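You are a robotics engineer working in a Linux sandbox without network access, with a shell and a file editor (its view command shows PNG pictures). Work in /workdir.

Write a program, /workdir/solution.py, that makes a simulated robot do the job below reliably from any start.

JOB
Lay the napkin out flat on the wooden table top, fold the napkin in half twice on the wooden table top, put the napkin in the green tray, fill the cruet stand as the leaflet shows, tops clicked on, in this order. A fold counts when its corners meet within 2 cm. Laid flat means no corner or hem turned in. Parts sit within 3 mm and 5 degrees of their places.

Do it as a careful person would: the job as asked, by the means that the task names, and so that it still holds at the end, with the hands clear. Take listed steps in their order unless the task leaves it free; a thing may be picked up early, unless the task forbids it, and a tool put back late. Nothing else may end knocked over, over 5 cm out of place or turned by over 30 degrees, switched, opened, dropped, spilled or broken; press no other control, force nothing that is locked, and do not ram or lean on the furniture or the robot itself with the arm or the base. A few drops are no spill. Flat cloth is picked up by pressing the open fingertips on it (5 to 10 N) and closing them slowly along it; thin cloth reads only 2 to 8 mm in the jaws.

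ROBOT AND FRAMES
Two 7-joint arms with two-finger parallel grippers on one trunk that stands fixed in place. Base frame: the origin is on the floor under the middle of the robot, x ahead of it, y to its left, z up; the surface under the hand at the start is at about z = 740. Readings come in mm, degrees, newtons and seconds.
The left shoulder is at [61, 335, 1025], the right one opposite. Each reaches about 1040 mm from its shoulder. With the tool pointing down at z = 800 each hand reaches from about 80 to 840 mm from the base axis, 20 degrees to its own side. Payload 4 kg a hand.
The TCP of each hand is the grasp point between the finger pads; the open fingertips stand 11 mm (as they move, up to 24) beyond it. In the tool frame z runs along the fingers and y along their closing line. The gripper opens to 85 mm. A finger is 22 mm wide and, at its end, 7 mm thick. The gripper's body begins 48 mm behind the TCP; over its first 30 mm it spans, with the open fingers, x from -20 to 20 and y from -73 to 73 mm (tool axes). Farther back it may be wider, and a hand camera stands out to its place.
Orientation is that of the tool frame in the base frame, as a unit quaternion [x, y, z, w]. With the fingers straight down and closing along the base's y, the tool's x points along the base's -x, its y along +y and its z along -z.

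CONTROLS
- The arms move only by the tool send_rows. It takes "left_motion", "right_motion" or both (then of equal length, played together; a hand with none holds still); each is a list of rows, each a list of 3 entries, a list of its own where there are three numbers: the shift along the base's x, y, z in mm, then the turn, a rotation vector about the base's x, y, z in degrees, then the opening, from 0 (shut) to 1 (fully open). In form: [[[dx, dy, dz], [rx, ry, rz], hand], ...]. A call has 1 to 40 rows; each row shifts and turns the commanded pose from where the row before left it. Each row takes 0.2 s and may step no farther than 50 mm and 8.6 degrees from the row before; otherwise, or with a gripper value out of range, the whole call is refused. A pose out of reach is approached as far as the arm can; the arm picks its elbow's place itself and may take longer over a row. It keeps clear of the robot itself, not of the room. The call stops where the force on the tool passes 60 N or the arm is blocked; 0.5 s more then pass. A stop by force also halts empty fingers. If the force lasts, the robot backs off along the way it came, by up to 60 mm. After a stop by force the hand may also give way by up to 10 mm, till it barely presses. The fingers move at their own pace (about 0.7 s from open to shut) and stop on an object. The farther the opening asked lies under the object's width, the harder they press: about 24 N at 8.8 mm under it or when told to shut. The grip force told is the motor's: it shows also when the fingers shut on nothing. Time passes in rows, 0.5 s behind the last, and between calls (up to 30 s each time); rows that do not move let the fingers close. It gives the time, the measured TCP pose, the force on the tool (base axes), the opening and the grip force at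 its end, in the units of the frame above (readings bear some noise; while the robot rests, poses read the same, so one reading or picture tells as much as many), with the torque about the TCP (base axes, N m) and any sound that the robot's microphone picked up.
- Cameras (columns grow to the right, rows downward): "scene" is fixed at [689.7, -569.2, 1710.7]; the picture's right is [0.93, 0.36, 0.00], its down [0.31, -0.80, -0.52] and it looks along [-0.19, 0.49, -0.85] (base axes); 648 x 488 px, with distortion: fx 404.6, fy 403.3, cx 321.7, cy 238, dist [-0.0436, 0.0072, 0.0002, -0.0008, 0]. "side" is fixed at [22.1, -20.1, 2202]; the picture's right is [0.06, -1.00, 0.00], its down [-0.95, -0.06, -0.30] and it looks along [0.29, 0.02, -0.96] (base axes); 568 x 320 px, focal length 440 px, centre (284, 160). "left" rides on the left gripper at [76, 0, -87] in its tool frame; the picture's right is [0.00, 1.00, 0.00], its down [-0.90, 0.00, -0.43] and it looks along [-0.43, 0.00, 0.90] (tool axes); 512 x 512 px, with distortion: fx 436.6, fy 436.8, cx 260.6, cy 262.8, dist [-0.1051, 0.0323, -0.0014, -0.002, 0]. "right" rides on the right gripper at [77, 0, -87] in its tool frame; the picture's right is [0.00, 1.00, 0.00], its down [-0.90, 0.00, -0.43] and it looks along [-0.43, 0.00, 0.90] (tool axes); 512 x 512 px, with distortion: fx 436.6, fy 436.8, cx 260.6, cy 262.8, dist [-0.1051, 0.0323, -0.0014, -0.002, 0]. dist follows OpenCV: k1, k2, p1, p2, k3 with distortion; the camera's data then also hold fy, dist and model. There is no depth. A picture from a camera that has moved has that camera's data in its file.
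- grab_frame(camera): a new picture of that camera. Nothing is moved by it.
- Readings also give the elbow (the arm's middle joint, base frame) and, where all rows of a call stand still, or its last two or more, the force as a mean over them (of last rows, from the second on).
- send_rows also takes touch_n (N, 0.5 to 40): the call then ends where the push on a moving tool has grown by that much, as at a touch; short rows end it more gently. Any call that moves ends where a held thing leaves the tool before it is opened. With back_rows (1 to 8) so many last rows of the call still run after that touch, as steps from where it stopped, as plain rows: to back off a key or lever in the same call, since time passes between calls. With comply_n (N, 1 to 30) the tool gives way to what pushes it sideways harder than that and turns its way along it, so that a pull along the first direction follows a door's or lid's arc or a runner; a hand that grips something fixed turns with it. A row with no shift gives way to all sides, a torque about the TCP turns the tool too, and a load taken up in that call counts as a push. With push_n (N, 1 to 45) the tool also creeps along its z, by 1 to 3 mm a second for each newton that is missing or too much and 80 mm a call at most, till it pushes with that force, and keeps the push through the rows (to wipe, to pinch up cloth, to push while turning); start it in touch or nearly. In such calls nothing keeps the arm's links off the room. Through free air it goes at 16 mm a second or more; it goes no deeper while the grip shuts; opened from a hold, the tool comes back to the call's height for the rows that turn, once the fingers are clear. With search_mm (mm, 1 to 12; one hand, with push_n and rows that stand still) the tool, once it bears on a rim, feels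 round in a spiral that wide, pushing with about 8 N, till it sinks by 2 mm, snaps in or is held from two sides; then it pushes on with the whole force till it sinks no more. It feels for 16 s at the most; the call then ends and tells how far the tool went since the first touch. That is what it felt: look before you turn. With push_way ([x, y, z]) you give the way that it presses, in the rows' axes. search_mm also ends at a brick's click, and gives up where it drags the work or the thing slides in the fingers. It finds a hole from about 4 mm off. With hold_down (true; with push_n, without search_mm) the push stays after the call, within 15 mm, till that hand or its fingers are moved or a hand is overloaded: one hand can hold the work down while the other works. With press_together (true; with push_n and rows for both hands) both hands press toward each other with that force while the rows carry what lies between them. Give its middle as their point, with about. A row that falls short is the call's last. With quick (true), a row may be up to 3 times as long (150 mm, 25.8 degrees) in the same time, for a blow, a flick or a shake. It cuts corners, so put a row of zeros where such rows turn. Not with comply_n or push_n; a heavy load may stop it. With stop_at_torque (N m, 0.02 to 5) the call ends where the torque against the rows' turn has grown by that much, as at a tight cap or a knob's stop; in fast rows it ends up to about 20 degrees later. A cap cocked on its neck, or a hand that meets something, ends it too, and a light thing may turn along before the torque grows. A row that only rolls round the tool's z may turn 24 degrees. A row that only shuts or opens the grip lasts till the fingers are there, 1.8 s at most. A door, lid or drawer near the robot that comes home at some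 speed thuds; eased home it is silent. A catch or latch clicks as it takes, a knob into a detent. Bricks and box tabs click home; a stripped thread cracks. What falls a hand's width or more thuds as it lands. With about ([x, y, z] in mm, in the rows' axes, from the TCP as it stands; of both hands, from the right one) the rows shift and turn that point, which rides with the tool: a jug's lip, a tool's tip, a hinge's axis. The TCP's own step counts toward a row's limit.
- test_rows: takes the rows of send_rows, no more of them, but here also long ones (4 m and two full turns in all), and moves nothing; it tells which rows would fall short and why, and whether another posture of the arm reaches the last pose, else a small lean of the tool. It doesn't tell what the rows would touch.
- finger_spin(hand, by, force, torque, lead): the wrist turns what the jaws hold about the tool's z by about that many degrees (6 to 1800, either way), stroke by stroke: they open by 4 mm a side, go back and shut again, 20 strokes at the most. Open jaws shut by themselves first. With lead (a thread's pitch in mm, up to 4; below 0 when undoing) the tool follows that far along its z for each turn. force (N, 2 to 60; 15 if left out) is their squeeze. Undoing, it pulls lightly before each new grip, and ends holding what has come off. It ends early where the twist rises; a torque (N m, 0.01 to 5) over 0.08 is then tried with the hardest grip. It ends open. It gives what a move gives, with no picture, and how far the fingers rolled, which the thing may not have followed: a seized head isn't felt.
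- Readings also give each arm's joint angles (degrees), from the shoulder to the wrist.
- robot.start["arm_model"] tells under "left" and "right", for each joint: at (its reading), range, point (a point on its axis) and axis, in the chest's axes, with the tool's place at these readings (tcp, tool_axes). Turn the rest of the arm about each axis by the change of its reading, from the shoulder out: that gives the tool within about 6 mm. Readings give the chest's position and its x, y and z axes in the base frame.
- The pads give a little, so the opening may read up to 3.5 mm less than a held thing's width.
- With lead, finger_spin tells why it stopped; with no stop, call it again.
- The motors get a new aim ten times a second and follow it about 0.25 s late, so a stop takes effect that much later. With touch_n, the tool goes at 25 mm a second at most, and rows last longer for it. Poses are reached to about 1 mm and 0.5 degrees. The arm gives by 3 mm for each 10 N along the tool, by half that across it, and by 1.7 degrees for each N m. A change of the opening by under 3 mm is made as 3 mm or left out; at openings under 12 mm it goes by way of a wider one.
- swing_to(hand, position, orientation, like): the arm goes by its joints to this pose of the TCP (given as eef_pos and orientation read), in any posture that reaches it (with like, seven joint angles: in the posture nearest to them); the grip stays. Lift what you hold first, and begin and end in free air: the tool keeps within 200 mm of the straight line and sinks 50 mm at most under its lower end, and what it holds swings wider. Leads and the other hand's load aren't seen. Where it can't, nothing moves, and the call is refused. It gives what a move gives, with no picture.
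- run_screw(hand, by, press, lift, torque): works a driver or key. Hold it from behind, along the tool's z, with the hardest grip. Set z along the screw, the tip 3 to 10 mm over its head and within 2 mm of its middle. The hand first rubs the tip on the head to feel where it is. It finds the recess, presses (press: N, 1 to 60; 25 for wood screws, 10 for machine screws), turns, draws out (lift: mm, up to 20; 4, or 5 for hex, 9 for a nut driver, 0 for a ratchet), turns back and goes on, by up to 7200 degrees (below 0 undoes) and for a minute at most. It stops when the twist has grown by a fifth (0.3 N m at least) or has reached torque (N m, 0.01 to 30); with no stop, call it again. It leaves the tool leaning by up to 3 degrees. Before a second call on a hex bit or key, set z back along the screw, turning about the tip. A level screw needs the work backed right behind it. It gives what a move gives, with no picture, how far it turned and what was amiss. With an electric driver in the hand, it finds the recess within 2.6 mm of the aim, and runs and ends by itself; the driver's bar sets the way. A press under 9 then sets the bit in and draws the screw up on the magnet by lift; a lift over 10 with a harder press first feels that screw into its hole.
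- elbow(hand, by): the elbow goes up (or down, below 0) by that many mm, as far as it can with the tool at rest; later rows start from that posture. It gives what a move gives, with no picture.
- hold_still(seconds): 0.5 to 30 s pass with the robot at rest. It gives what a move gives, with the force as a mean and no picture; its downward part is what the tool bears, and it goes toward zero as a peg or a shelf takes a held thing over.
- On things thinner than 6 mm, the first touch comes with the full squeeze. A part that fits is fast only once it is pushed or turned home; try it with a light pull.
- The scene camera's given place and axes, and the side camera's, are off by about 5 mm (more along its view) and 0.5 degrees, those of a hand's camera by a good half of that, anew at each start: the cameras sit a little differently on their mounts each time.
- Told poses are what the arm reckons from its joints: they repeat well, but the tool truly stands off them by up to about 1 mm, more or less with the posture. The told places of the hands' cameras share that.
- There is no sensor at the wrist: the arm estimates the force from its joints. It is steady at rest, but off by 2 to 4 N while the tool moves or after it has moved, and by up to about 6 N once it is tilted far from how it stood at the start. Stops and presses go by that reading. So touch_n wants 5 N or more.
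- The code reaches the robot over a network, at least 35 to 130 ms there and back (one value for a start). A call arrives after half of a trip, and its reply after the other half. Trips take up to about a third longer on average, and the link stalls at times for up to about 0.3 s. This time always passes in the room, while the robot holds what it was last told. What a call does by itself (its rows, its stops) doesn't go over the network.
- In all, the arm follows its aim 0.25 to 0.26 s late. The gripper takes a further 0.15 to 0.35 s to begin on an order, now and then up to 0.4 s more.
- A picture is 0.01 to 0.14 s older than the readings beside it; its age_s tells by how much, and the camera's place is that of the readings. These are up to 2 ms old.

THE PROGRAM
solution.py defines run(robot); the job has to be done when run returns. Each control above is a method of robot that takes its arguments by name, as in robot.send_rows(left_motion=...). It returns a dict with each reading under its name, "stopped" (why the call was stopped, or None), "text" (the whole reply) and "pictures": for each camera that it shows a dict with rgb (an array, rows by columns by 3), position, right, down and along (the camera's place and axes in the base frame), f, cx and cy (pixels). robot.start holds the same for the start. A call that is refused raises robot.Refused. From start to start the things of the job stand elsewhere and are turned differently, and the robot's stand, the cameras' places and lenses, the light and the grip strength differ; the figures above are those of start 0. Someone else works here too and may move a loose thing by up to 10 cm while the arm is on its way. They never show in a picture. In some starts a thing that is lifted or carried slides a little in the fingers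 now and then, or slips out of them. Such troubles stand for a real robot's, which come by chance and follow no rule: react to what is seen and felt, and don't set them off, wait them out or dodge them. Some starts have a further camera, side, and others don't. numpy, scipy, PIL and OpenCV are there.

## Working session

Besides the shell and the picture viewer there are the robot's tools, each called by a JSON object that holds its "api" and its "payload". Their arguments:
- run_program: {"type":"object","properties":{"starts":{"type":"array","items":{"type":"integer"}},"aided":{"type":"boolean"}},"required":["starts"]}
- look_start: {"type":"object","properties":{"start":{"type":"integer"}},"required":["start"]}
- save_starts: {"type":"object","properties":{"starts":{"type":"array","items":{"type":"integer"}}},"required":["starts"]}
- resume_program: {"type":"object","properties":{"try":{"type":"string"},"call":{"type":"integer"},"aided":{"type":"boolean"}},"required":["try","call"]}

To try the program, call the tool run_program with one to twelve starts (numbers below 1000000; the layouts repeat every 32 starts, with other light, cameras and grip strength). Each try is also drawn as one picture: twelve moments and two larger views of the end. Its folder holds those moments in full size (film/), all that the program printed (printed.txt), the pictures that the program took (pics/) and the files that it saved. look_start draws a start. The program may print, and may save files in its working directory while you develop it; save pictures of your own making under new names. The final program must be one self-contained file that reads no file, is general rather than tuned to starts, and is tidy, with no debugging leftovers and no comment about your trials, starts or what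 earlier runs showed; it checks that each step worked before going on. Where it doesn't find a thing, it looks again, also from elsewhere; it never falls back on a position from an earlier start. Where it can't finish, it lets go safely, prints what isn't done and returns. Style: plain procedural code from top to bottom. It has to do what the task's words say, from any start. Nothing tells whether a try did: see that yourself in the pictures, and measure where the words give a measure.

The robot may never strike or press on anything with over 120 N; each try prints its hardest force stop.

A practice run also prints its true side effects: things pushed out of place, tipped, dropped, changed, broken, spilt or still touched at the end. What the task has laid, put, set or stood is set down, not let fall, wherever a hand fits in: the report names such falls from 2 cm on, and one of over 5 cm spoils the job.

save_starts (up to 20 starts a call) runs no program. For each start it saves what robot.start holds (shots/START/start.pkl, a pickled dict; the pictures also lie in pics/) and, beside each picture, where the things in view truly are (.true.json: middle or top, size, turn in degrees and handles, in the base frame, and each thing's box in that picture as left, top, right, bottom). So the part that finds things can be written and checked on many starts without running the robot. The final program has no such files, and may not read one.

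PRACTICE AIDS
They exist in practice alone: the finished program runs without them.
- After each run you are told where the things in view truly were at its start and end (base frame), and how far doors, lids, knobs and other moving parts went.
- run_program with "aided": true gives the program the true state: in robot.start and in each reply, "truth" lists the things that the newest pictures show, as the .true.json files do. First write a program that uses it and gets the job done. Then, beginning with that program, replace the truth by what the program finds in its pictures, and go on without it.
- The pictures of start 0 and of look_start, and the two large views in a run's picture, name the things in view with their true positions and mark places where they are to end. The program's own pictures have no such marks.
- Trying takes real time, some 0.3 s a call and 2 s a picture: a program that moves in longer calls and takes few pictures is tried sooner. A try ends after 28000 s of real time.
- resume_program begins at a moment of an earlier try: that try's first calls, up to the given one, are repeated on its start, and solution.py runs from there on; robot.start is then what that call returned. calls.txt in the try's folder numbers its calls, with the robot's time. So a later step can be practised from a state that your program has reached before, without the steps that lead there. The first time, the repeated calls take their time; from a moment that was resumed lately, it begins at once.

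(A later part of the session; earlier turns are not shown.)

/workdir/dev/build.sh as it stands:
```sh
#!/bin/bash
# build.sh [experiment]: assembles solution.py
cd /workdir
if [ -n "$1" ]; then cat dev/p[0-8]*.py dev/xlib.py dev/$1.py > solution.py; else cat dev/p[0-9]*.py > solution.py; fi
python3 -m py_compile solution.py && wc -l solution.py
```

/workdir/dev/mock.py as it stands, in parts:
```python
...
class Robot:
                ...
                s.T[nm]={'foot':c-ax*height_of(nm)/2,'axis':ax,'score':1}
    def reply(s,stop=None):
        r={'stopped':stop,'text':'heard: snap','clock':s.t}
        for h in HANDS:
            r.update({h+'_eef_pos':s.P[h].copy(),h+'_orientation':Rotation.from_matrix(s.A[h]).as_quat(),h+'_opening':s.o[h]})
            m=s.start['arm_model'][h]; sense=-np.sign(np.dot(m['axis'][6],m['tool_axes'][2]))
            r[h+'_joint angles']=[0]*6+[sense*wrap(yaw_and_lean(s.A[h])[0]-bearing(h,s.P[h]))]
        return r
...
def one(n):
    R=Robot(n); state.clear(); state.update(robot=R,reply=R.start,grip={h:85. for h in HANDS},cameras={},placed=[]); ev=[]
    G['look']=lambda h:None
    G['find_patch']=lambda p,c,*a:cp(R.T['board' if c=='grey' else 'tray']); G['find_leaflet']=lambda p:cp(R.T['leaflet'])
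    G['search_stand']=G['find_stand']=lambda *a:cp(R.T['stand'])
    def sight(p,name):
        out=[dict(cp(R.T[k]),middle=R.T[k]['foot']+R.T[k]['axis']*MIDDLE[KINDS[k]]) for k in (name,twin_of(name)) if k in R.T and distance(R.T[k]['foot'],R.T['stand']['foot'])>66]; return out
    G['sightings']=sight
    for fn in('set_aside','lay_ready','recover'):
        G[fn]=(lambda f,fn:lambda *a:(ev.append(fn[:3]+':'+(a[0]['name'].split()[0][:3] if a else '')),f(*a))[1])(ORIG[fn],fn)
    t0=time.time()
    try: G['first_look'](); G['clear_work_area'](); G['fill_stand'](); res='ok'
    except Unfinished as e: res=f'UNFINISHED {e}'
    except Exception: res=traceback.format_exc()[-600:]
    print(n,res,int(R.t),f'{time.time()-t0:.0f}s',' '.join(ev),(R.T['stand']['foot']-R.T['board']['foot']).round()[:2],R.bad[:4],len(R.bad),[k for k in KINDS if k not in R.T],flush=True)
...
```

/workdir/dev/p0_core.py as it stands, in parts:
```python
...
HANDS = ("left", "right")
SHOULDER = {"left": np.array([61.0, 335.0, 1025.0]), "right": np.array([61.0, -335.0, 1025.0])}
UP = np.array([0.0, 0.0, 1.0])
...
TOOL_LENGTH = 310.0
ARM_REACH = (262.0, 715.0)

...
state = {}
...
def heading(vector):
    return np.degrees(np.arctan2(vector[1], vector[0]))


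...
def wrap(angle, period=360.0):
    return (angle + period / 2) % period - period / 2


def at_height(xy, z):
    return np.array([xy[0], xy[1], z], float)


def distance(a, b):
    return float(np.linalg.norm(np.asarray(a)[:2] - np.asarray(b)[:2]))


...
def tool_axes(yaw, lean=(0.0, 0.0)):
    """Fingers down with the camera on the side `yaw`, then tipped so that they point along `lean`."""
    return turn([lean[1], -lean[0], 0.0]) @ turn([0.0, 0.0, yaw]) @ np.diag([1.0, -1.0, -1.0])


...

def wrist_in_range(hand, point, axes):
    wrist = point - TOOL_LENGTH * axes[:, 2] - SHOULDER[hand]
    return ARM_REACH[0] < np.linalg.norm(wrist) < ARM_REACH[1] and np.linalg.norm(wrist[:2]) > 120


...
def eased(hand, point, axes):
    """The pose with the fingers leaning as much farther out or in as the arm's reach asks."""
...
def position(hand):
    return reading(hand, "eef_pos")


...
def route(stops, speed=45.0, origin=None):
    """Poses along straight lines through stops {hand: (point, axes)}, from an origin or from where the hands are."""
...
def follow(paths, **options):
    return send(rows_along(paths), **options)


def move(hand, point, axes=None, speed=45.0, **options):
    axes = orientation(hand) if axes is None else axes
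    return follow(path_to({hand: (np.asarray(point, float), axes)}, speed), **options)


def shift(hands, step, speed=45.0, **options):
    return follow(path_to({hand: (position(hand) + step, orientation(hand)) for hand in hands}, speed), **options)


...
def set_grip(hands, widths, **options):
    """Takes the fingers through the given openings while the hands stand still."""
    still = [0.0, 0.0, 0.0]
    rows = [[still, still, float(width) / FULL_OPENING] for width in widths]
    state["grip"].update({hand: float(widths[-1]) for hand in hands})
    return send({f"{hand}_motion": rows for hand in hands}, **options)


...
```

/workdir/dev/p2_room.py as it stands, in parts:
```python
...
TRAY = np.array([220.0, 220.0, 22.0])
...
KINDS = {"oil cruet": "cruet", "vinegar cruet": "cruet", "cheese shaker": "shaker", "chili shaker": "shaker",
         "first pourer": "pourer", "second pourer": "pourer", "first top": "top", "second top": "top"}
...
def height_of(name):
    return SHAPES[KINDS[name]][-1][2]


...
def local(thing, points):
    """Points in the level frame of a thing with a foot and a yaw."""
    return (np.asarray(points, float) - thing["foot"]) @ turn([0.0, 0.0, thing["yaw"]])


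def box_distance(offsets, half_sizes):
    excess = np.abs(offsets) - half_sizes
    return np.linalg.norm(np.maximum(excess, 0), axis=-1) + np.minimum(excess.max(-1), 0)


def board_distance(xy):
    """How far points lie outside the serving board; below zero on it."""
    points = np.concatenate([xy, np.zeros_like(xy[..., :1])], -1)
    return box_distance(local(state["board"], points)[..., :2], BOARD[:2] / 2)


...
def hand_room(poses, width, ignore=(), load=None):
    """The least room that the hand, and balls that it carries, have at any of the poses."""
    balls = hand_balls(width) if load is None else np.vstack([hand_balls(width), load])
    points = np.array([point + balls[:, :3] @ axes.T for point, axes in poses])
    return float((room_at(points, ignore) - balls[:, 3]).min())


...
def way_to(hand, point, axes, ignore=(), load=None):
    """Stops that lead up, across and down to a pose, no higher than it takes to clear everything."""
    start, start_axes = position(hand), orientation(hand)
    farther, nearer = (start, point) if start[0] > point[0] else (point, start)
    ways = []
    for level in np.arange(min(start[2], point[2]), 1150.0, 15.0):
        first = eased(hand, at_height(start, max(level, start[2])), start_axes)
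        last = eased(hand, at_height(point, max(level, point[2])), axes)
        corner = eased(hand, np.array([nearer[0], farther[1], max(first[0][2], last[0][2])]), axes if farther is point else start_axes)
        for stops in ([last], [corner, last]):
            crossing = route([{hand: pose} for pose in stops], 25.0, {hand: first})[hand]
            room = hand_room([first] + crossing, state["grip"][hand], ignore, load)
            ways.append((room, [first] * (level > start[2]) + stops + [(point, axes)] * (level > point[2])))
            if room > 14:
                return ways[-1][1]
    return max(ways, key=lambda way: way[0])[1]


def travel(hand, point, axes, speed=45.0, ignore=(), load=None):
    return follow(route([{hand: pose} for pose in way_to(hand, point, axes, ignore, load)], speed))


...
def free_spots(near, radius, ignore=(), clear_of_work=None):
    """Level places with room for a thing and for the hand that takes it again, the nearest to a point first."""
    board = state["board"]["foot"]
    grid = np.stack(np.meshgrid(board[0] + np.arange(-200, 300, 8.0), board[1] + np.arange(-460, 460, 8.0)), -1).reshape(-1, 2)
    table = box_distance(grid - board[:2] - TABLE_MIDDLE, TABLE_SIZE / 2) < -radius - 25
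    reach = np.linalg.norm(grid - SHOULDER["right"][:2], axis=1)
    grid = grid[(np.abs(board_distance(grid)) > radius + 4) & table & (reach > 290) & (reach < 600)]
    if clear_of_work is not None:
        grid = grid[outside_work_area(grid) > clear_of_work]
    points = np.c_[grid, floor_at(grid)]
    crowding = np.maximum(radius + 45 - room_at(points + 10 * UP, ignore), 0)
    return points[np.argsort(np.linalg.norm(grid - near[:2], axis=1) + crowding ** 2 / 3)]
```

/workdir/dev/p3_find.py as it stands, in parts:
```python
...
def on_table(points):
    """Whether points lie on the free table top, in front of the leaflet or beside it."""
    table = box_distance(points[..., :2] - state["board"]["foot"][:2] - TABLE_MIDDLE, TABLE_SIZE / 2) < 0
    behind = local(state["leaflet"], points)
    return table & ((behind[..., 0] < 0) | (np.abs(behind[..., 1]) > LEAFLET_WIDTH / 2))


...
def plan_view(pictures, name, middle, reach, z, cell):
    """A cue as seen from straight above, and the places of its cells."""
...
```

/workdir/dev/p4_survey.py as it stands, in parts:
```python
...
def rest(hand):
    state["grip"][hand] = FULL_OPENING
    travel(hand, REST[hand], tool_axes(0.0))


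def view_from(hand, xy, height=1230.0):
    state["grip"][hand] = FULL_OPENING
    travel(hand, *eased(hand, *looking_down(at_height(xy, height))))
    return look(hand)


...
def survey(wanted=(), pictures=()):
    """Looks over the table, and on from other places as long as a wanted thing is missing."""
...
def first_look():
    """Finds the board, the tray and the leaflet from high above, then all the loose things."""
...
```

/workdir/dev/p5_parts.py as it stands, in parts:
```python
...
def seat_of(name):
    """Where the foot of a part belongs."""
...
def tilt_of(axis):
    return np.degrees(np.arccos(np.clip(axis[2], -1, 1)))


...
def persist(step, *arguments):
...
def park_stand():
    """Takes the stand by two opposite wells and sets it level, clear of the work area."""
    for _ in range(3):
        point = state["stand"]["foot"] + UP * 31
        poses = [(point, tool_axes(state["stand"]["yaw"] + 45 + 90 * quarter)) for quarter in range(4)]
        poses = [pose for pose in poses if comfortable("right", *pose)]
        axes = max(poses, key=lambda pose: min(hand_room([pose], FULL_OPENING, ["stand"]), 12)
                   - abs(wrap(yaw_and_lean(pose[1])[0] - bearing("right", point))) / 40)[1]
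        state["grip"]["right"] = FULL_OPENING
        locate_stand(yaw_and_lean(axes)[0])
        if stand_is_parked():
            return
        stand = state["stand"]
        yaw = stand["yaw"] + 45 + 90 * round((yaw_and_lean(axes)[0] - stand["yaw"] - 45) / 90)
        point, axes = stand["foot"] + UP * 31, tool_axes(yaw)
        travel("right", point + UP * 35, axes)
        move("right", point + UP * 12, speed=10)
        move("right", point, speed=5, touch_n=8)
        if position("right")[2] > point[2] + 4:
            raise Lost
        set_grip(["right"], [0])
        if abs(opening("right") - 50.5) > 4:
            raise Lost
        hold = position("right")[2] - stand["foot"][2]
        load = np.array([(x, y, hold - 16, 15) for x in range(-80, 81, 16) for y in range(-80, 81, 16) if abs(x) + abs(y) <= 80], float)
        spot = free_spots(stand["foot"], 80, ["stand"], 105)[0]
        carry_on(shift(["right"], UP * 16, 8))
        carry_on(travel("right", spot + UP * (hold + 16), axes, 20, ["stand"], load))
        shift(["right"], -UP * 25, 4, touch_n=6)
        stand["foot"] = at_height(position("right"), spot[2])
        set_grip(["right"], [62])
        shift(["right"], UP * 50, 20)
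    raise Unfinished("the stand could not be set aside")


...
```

```bash
cd /workdir/dev; python3 - <<'E'
s=open('p2_room.py').read()
s=s.replace('''            ways.append((room, [first] * (level > start[2]) + stops + [(point, axes)] * (level > point[2])))''','''            ways.append((room, ([first] if level > start[2] else []) + stops + ([(point, axes)] if level > point[2] else [])))''')
open('p2_room.py','w').write(s)
E
(python3 mock.py $(seq 0 15) > /tmp/m1 & python3 mock.py $(seq 16 31) > /tmp/m2; wait); cat /tmp/m1 /tmp/m2 | cut -c1-250
```

```text
0 ok 303 4s set:oil set:che lay:vin lay:fir lay:sec [-80.   4.] [] 0 []
1 ok 282 4s set:oil set:che lay:fir lay:sec [-72.   4.] [] 0 []
2 Traceback (most recent call last):
  File "/workdir/dev/mock.py", line 62, in one
    try: G['first_look'](); G['clear_work_area'](); G['fill_stand'](); res='ok'
                            ~~~~~~~~~~~~~~~~~~~~^^
  File "<string>", line 1182, in clear_work_area
  File "<string>", line 1110, in persist
  File "<string>", line 1150, in park_stand
ValueError: max() iterable argument is empty
 43 1s set:oil set:che [-117.   44.] [] 0 []
3 Traceback (most recent call last):
  File "/workdir/dev/mock.py", line 62, in one
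    try: G['first_look'](); G['clear_work_area'](); G['fill_stand'](); res='ok'
                            ~~~~~~~~~~~~~~~~~~~~^^
  File "<string>", line 1182, in clear_work_area
  File "<string>", line 1110, in persist
  File "<string>", line 1150, in park_stand
ValueError: max() iterable argument is empty
 45 1s set:oil set:che [-117.   77.] [] 0 []
4 ok 269 3s set:che lay:che lay:sec [-75.  40.] [] 0 []
5 ok 287 3s set:che lay:fir lay:sec [-128. -284.] [] 0 []
6 ok 271 4s set:oil set:che lay:fir [ -24. -292.] [] 0 []
7 Traceback (most recent call last):
  File "/workdir/dev/mock.py", line 62, in one
    try: G['first_look'](); G['clear_work_area'](); G['fill_stand'](); res='ok'
         ~~~~~~~~~~~~~~~^^
  File "<string>", line 840, in first_look
  File "/workdir/dev/mock.py", line 54, in <lambda>
    G['find_patch']=lambda p,c,*a:cp(R.T['board' if c=='grey' else 'tray']); G['find_leaflet']=lambda p:cp(R.T['leaflet'])
                                                                                                           ~~~^^^^^^^^^^^
KeyError: 'leaflet'
 12 0s  [-131.   57.] [] 0 []
8 ok 286 4s set:oil set:che lay:fir lay:sec [-75.  40.] [] 0 []
9 UNFINISHED the stand could not be set aside 84 1s set:oil set:che [-128. -204.] [] 0 []
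10 ok 271 4s set:oil set:che lay:fir [  -8. -308.] [] 0 []
11 ok 280 4s set:oil set:che lay:sec [ -32. -308.] [] 0 []
12 ok 278 3s set:oil set:che lay:sec [ -48. -212.] [('r', 232), ('r', 223), ('r', 228)] 3 []
13 ok 294 4s set:oil set:che lay:fir lay:sec [-104. -260.] [] 0 []
14 Traceback (most recent call last):
  File "/workdir/dev/mock.py", line 62, in one
    try: G['first_look'](); G['clear_work_area'](); G['fill_stand'](); res='ok'
         ~~~~~~~~~~~~~~~^^
  File "<string>", line 840, in first_look
  File "/workdir/dev/mock.py", line 54, in <lambda>
    G['find_patch']=lambda p,c,*a:cp(R.T['board' if c=='grey' else 'tray']); G['find_leaflet']=lambda p:cp(R.T['leaflet'])
                                                                                                           ~~~^^^^^^^^^^^
KeyError: 'leaflet'
 11 0s  [-125.   36.] [] 0 []
15 ok 261 3s set:oil set:che lay:sec [-75.  40.] [] 0 []
16 ok 266 3s set:oil set:che lay:sec [-80.   4.] [] 0 []
17 ok 304 3s set:oil set:che lay:oil lay:sec [-128. -308.] [] 0 []
18 ok 295 4s set:oil set:che lay:fir lay:sec [ -96. -300.] [] 0 []
19 ok 259 4s set:che lay:fir [-80.   4.] [] 0 []
20 ok 268 4s set:oil set:che lay:fir [-75.  40.] [] 0 []
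21 Traceback (most recent call last):
  File "/workdir/dev/mock.py", line 62, in one
    try: G['first_look'](); G['clear_work_area'](); G['fill_stand'](); res='ok'
         ~~~~~~~~~~~~~~~^^
  File "<string>", line 840, in first_look
  File "/workdir/dev/mock.py", line 54, in <lambda>
    G['find_patch']=lambda p,c,*a:cp(R.T['board' if c=='grey' else 'tray']); G['find_leaflet']=lambda p:cp(R.T['leaflet'])
                                                                                                           ~~~^^^^^^^^^^^
KeyError: 'leaflet'
 11 0s  [-75.  40.] [] 0 []
22 ok 281 4s set:oil set:che lay:fir lay:sec [-80.   4.] [] 0 []
23 Traceback (most recent call last):
  File "/workdir/dev/mock.py", line 62, in one
    try: G['first_look'](); G['clear_work_area'](); G['fill_stand'](); res='ok'
         ~~~~~~~~~~~~~~~^^
  File "<string>", line 840, in first_look
  File "/workdir/dev/mock.py", line 54, in <lambda>
    G['find_patch']=lambda p,c,*a:cp(R.T['board' if c=='grey' else 'tray']); G['find_leaflet']=lambda p:cp(R.T['leaflet'])
                                                                                                           ~~~^^^^^^^^^^^
KeyError: 'leaflet'
 11 0s  [-63. 109.] [] 0 []
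24 Traceback (most recent call last):
  File "/workdir/dev/mock.py", line 62, in one
    try: G['first_look'](); G['clear_work_area'](); G['fill_stand'](); res='ok'
         ~~~~~~~~~~~~~~~^^
  File "<string>", line 840, in first_look
  File "/workdir/dev/mock.py", line 54, in <lambda>
    G['find_patch']=lambda p,c,*a:cp(R.T['board' if c=='grey' else 'tray']); G['find_leaflet']=lambda p:cp(R.T['leaflet'])
                                                                                                           ~~~^^^^^^^^^^^
KeyError: 'leaflet'
 11 0s  [-69.  60.] [] 0 []
25 Traceback (most recent call last):
  File "/workdir/dev/mock.py", line 62, in one
    try: G['first_look'](); G['clear_work_area'](); G['fill_stand'](); res='ok'
         ~~~~~~~~~~~~~~~^^
  File "<string>", line 840, in first_look
  File "/workdir/dev/mock.py", line 54, in <lambda>
    G['find_patch']=lambda p,c,*a:cp(R.T['board' if c=='grey' else 'tray']); G['find_leaflet']=lambda p:cp(R.T['leaflet'])
                                                                                                           ~~~^^^^^^^^^^^
KeyError: 'leaflet'
 12 0s  [-119.  129.] [] 0 []
26 Traceback (most recent call last):
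  File "/workdir/dev/mock.py", line 62, in one
    try: G['first_look'](); G['clear_work_area'](); G['fill_stand'](); res='ok'
                            ~~~~~~~~~~~~~~~~~~~~^^
  File "<string>", line 1182, in clear_work_area
  File "<string>", line 1110, in persist
  File "<string>", line 1150, in park_stand
ValueError: max() iterable argument is empty
 47 1s set:oil set:che [-111.   37.] [] 0 []
27 Traceback (most recent call last):
  File "/workdir/dev/mock.py", line 62, in one
    try: G['first_look'](); G['clear_work_area'](); G['fill_stand'](); res='ok'
         ~~~~~~~~~~~~~~~^^
  File "<string>", line 840, in first_look
  File "/workdir/dev/mock.py", line 54, in <lambda>
    G['find_patch']=lambda p,c,*a:cp(R.T['board' if c=='grey' else 'tray']); G['find_leaflet']=lambda p:cp(R.T['leaflet'])
                                                                                                           ~~~^^^^^^^^^^^
KeyError: 'leaflet'
 11 0s  [-108.  131.] [] 0 []
28 ok 295 4s set:oil set:che lay:fir lay:sec [-80.   4.] [] 0 []
29 ok 287 4s set:oil set:che lay:fir lay:sec [-72.  -4.] [] 0 []
30 ok 281 4s set:oil set:che lay:sec [-128. -284.] [] 0 []
31 Traceback (most recent call last):
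  File "/workdir/dev/mock.py", line 62, in one
    try: G['first_look'](); G['clear_work_area'](); G['fill_stand'](); res='ok'
         ~~~~~~~~~~~~~~~^^
  File "<string>", line 840, in first_look
  File "/workdir/dev/mock.py", line 54, in <lambda>
    G['find_patch']=lambda p,c,*a:cp(R.T['board' if c=='grey' else 'tray']); G['find_leaflet']=lambda p:cp(R.T['leaflet'])
                                                                                                           ~~~^^^^^^^^^^^
KeyError: 'leaflet'
 11 0s  [-130.   59.] [] 0 []
```

```bash
cd /workdir/dev; python3 - <<'E'
s=open('p0_core.py').read()
s=s.replace('''def wrist_in_range(hand, point, axes):
    wrist = point - TOOL_LENGTH * axes[:, 2] - SHOULDER[hand]
    return ARM_REACH[0] < np.linalg.norm(wrist) < ARM_REACH[1] and''','''def wrist_in_range(hand, point, axes, slack=0.0):
    wrist = point - TOOL_LENGTH * axes[:, 2] - SHOULDER[hand]
    return ARM_REACH[0] - slack < np.linalg.norm(wrist) < ARM_REACH[1] + slack and''').replace('(262.0, 715.0)','(258.0, 716.0)')
open('p0_core.py','w').write(s)
s=open('p2_room.py').read()
s=s.replace('''            room = hand_room([first] + crossing, state["grip"][hand], ignore, load)
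''','''            room = hand_room([first] + crossing, state["grip"][hand], ignore, load)
            if not all(wrist_in_range(hand, *pose, slack=10) for pose in crossing):
                room = min(room, 10) - 5
''')
s=s.replace('''    grid = grid[(np.abs(board_distance(grid)) > radius + 4) & table & (reach > 290) & (reach < 600)]''','''    level = (board_distance(grid) > radius + 4) | (board_distance(grid) < -min(radius, 50) - 4)
    grid = grid[level & table & (reach > 260 + radius) & (reach < 630 - radius)]''')
s=s.replace('np.maximum(radius + 45 - room_at','np.maximum(max(radius + 25, 68) - room_at')
open('p2_room.py','w').write(s)
s=open('p5_parts.py').read()
s=s.replace('''        poses = [(point, tool_axes(state["stand"]["yaw"] + 45 + 90 * quarter)) for quarter in range(4)]''','''        poses = [eased("right", point, tool_axes(state["stand"]["yaw"] + 45 + 90 * quarter)) for quarter in range(4)]''')
s=s.replace('''        point, axes = stand["foot"] + UP * 31, tool_axes(yaw)
''','''        point, axes = eased("right", stand["foot"] + UP * 31, tool_axes(yaw))
        point = at_height(point - 20 * axes[:, 2], point[2])
''').replace('free_spots(stand["foot"], 80, ["stand"], 105)','free_spots(stand["foot"], 94, ["stand"], 105)')
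s=s.replace('''stand["foot"] = at_height(position("right"), spot[2])''','''stand["foot"] = spot''')
open('p5_parts.py','w').write(s)
s=open('mock.py').read()
s=s.replace("    def reply(","        s.T.setdefault('leaflet',{'foot':at_height(s.T['board']['foot'][:2]+[205,190],740),'yaw':-4,'score':1})\n    def reply(")
s=s.replace("traceback.format_exc()[-600:]","traceback.format_exc()[-200:].replace('\\n',' ')")
open('mock.py','w').write(s)
E
(python3 mock.py $(seq 0 15) > /tmp/m1 & python3 mock.py $(seq 16 31) > /tmp/m2; wait); cat /tmp/m1 /tmp/m2 | cut -c1-250
```

```text
0 ok 306 4s set:oil set:che lay:vin lay:fir lay:sec [-64.   4.] [] 0 []
1 ok 291 4s set:oil set:che lay:fir lay:sec [ -32. -340.] [] 0 []
2 ok 273 4s set:oil set:che lay:sec [-120. -300.] [] 0 []
3 ok 280 4s set:oil set:che lay:sec [-121. -292.] [] 0 []
4 ok 267 3s set:che lay:che lay:sec [-75.  40.] [] 0 []
5 ok 287 3s set:che lay:fir lay:sec [-120. -292.] [] 0 []
6 ok 269 4s set:oil set:che lay:fir [ -24. -284.] [] 0 []
7 ok 278 3s set:oil set:che lay:sec [-112.    4.] [] 0 []
8 ok 285 4s set:oil set:che lay:fir lay:sec [-75.  40.] [] 0 []
9 ok 307 4s set:oil set:che lay:vin lay:fir lay:sec [-120. -268.] [] 0 []
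10 ok 269 4s set:oil set:che lay:fir [   0. -292.] [] 0 []
11 ok 279 4s set:oil set:che lay:sec [ -32. -300.] [] 0 []
12 ok 277 4s set:oil set:che lay:sec [ -64. -220.] [] 0 []
13 ok 293 4s set:oil set:che lay:fir lay:sec [ -96. -252.] [] 0 []
14 ok 268 4s set:oil set:che lay:sec [-120. -308.] [('leaflet', 2)] 1 []
15 ok 262 4s set:oil set:che lay:sec [-75.  40.] [] 0 []
16 ok 268 3s set:oil set:che lay:sec [-104.    4.] [] 0 []
17 ok 297 3s set:oil set:che lay:oil lay:sec [ -80. -220.] [] 0 []
18 ok 295 4s set:oil set:che lay:fir lay:sec [ -96. -300.] [] 0 []
19 ok 260 3s set:che lay:sec [   8. -292.] [] 0 []
20 ok 268 4s set:oil set:che lay:fir [-75.  40.] [] 0 []
21 UNFINISHED the hand cannot get at the second top 257 4s set:oil set:che lay:fir lay:sec [-75.  40.] [] 0 []
22 ok 280 3s set:oil set:che lay:fir lay:sec [-96.   4.] [] 0 []
23 ok 292 3s set:oil set:che lay:fir lay:sec [ -96. -220.] [('leaflet', 0), ('leaflet', -1), ('leaflet', -1), ('leaflet', -1)] 12 []
24 UNFINISHED the hand cannot get at the vinegar cruet 90 1s set:oil set:che [-112.    4.] [] 0 []
25 ok 277 3s set:oil set:che lay:fir [  48. -220.] [] 0 []
26 ok 315 3s set:oil set:che lay:oil lay:chi lay:fir [  15. -308.] [] 0 []
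27 ok 298 4s set:oil set:che lay:fir lay:sec [-120. -252.] [] 0 []
28 ok 287 3s set:oil set:che lay:fir lay:sec [-104.    4.] [] 0 []
29 ok 296 4s set:oil set:che lay:fir lay:sec [ -80. -292.] [] 0 []
30 ok 280 4s set:oil set:che lay:sec [-120. -276.] [] 0 []
31 ok 290 3s set:oil set:che lay:fir lay:sec [-120. -220.] [] 0 []
```

```bash
cd /workdir/dev; cat > xlib.py <<'E'


import time, json, traceback
LOG=open('log.txt','w')
np.set_printoptions(suppress=True,linewidth=170,precision=1)
def log(*a):
    print(*a,file=LOG,flush=True)
X={'n':0,'calls':0,'truth':{},'tag':''}
class Spy:
    def __init__(s,robot): s.r=robot; s.start=robot.start; s.Refused=robot.Refused
    def __getattr__(s,name):
        def call(**k):
            r=getattr(s.r,name)(**k); X['calls']+=1
            if name=='grab_frame':
                X['n']+=1; h=k['camera']; p=r['pictures'][h]; f=f"x{X['n']:03d}_{X['tag']}"; X['file']=f
                cv2.imwrite(f+'.png',p['rgb'][:,:,::-1]); d={a:(v.tolist() if hasattr(v,'tolist') else v) for a,v in p.items() if a!='rgb'}
                if h in HANDS: d.update(hand=h,tcp=list(map(float,r[h+'_eef_pos'])),axes=Rotation.from_quat(r[h+'_orientation']).as_matrix().tolist(),opening=r[h+'_opening'])
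                d['truth']=X['last']=r.get('truth') or []; json.dump(d,open(f+'.json','w'))
            elif name=='send_rows':
                hs=[h for h in HANDS if h+'_motion' in k]; o={a:v for a,v in k.items() if 'motion' not in a}
                extra=[l for l in r['text'].split('\n') if l.startswith(('heard','the right tool','the left tool')) or 'short' in l]
                if o or r['stopped'] or extra or X.get('all') or (len(k[hs[0]+'_motion'])==1 and not any(k[hs[0]+'_motion'][0][0])):
                    log(f"    c{X['calls']} t{r['clock']:.0f}",*(f"{h[0]}{np.array(r[h+'_eef_pos'])} F{np.array(r[h+'_contact_force']).round()} o{r[h+'_opening']}" for h in hs),o or '',(r['stopped'] or '').split(':',1)[-1][:46],[e[:110] for e in extra] or '')
            elif name=='test_rows' and 'fall short' in r['text']: log('    test:',r['text'][:200].replace('\n',' '))
            return r
        return call
def true_of(name):
    return [t for t in X.get('last',[]) if t['name']=={'pourer':'pourer','top':'shaker top'}.get(KINDS.get(name),{'stand':'cruet stand'}.get(name,name))]
def short(a):
    if isinstance(a,dict): return a.get('name','{}')
    if isinstance(a,(float,np.floating)): return f'{a:.0f}'
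    return a if isinstance(a,(str,int,bool)) else ''
def trace(name,after=None):
    f=globals()[name]
    def g(*a,**k):
        old=X['tag']; X['tag']=(name+'-'+str(short(a[0]) if a else '')).replace(' ','-').strip('-')
        if not after: log(f"{name} {' '.join(str(short(x)) for x in a)} c{X['calls']} t{state['reply']['clock']:.0f}")
        try: r=f(*a,**k)
        except Lost: log('  LOST in',name); raise
        finally: X['tag']=old
        if after: after(r,*a)
        return r
    g.__name__=name; globals()[name]=g
def a_locate(r,name,yaw):
    s=state[name]; c=s['foot']+s['axis']*height_of(name)/2; T=true_of(name); t=min(T,key=lambda t:distance(t['centre'],c)) if T else None
    log('  locate',name,X['file'][:4],c.round(),f"tilt {tilt_of(s['axis']):.0f} to {heading(s['axis']):.0f} s{s['score']:.2f}",*(('err',c-t['centre'],'tilt',t['tilt']) if t else ()))
def a_stand(r,yaw,*a):
    s=state['stand']; T=true_of('stand')
    log('  stand',X['file'][:4],s['foot'].round(),f"s{s['score']:.2f}",*(('err',s['foot']+13*UP-T[0]['centre'],round(wrap(s['yaw']-T[0]['yaw'],90),1)) if T else ()))
    if not a and state['placed']:
        n=state['placed'][-1]; c=seat_of(n)+UP*height_of(n)/2; T=true_of(n)
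        if T: t=min(T,key=lambda t:distance(t['centre'],c)); log('  PLACED',n,'true-seat',t['centre']-c,'tilt',t['tilt'])
def a_take(r,name,pose,width): log('  took',name,'foot',r['foot'],'pitch',round(np.degrees(np.arctan2(r['axis'][0],-r['axis'][2]))),'w',width)
def xinit(robot):
    state.update(robot=Spy(robot),reply=robot.start,cameras={},placed=[],grip={h:(85.0 if robot.start[h+'_opening']>80 else 0.0 if robot.start[h+'_opening']<9 else robot.start[h+'_opening']) for h in HANDS})
    for n in('survey','set_aside','lay_ready','recover','mount','park_stand','fit_in','press_home','first_look'): trace(n)
    trace('locate',a_locate); trace('locate_stand',a_stand); trace('take',a_take); X['t0']=time.time()
def guarded(f,*a):
    try: f(*a); log('DONE',f.__name__,f"t{state['reply']['clock']:.0f} real {time.time()-X['t0']:.0f}"); return True
    except Unfinished as e: log('UNFINISHED',f.__name__,e)
    except Exception: log('CRASH',traceback.format_exc()[-900:])
E
cat > x4.py <<'E'
def dump():
    rest('right')
    for k in range(3):
        p=view_from('left',state['board']['foot'][:2]+[0,300]); L,P=plan_view([p],'checks',state['board']['foot']+[0,280,0],250,752,3)
        m=(L>0.5)&on_table(P)&(box_distance(local(state['tray'],P)[...,:2],TRAY[:2]/2)>20); D=ndimage.distance_transform_edt(m)*3
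        if D.max()<30: break
        c=P.reshape(-1,3)[np.argmax(np.minimum(D,50)+0.05*P[...,1])]; state['grip']['left']=50
        travel('left',at_height(c,815),tool_axes(0)); move('left',at_height(c,765),speed=6,touch_n=6); set_grip(['left'],[50]*3,push_n=8); set_grip(['left'],[40,30,20,10,0],push_n=7)
        t=state['tray']['foot']; follow(route([{'left':(at_height(c+[0,40,0],1000),tool_axes(0))},{'left':(at_height(t+[0,40,0],1000),tool_axes(0))},{'left':(at_height(t+[0,40,0],810),tool_axes(0))}])); set_grip(['left'],[60]); shift(['left'],UP*120)
    rest('left')
def parts():
    first_look()
    for name in KINDS: persist(park_part,name)
    dump(); persist(park_stand); survey()
    for name in KINDS: guarded(persist,mount,name)
def run(robot):
    xinit(robot); guarded(parts); guarded(rest,'right')
E
cd ..; dev/build.sh x4
```

```text
1272 solution.py
```

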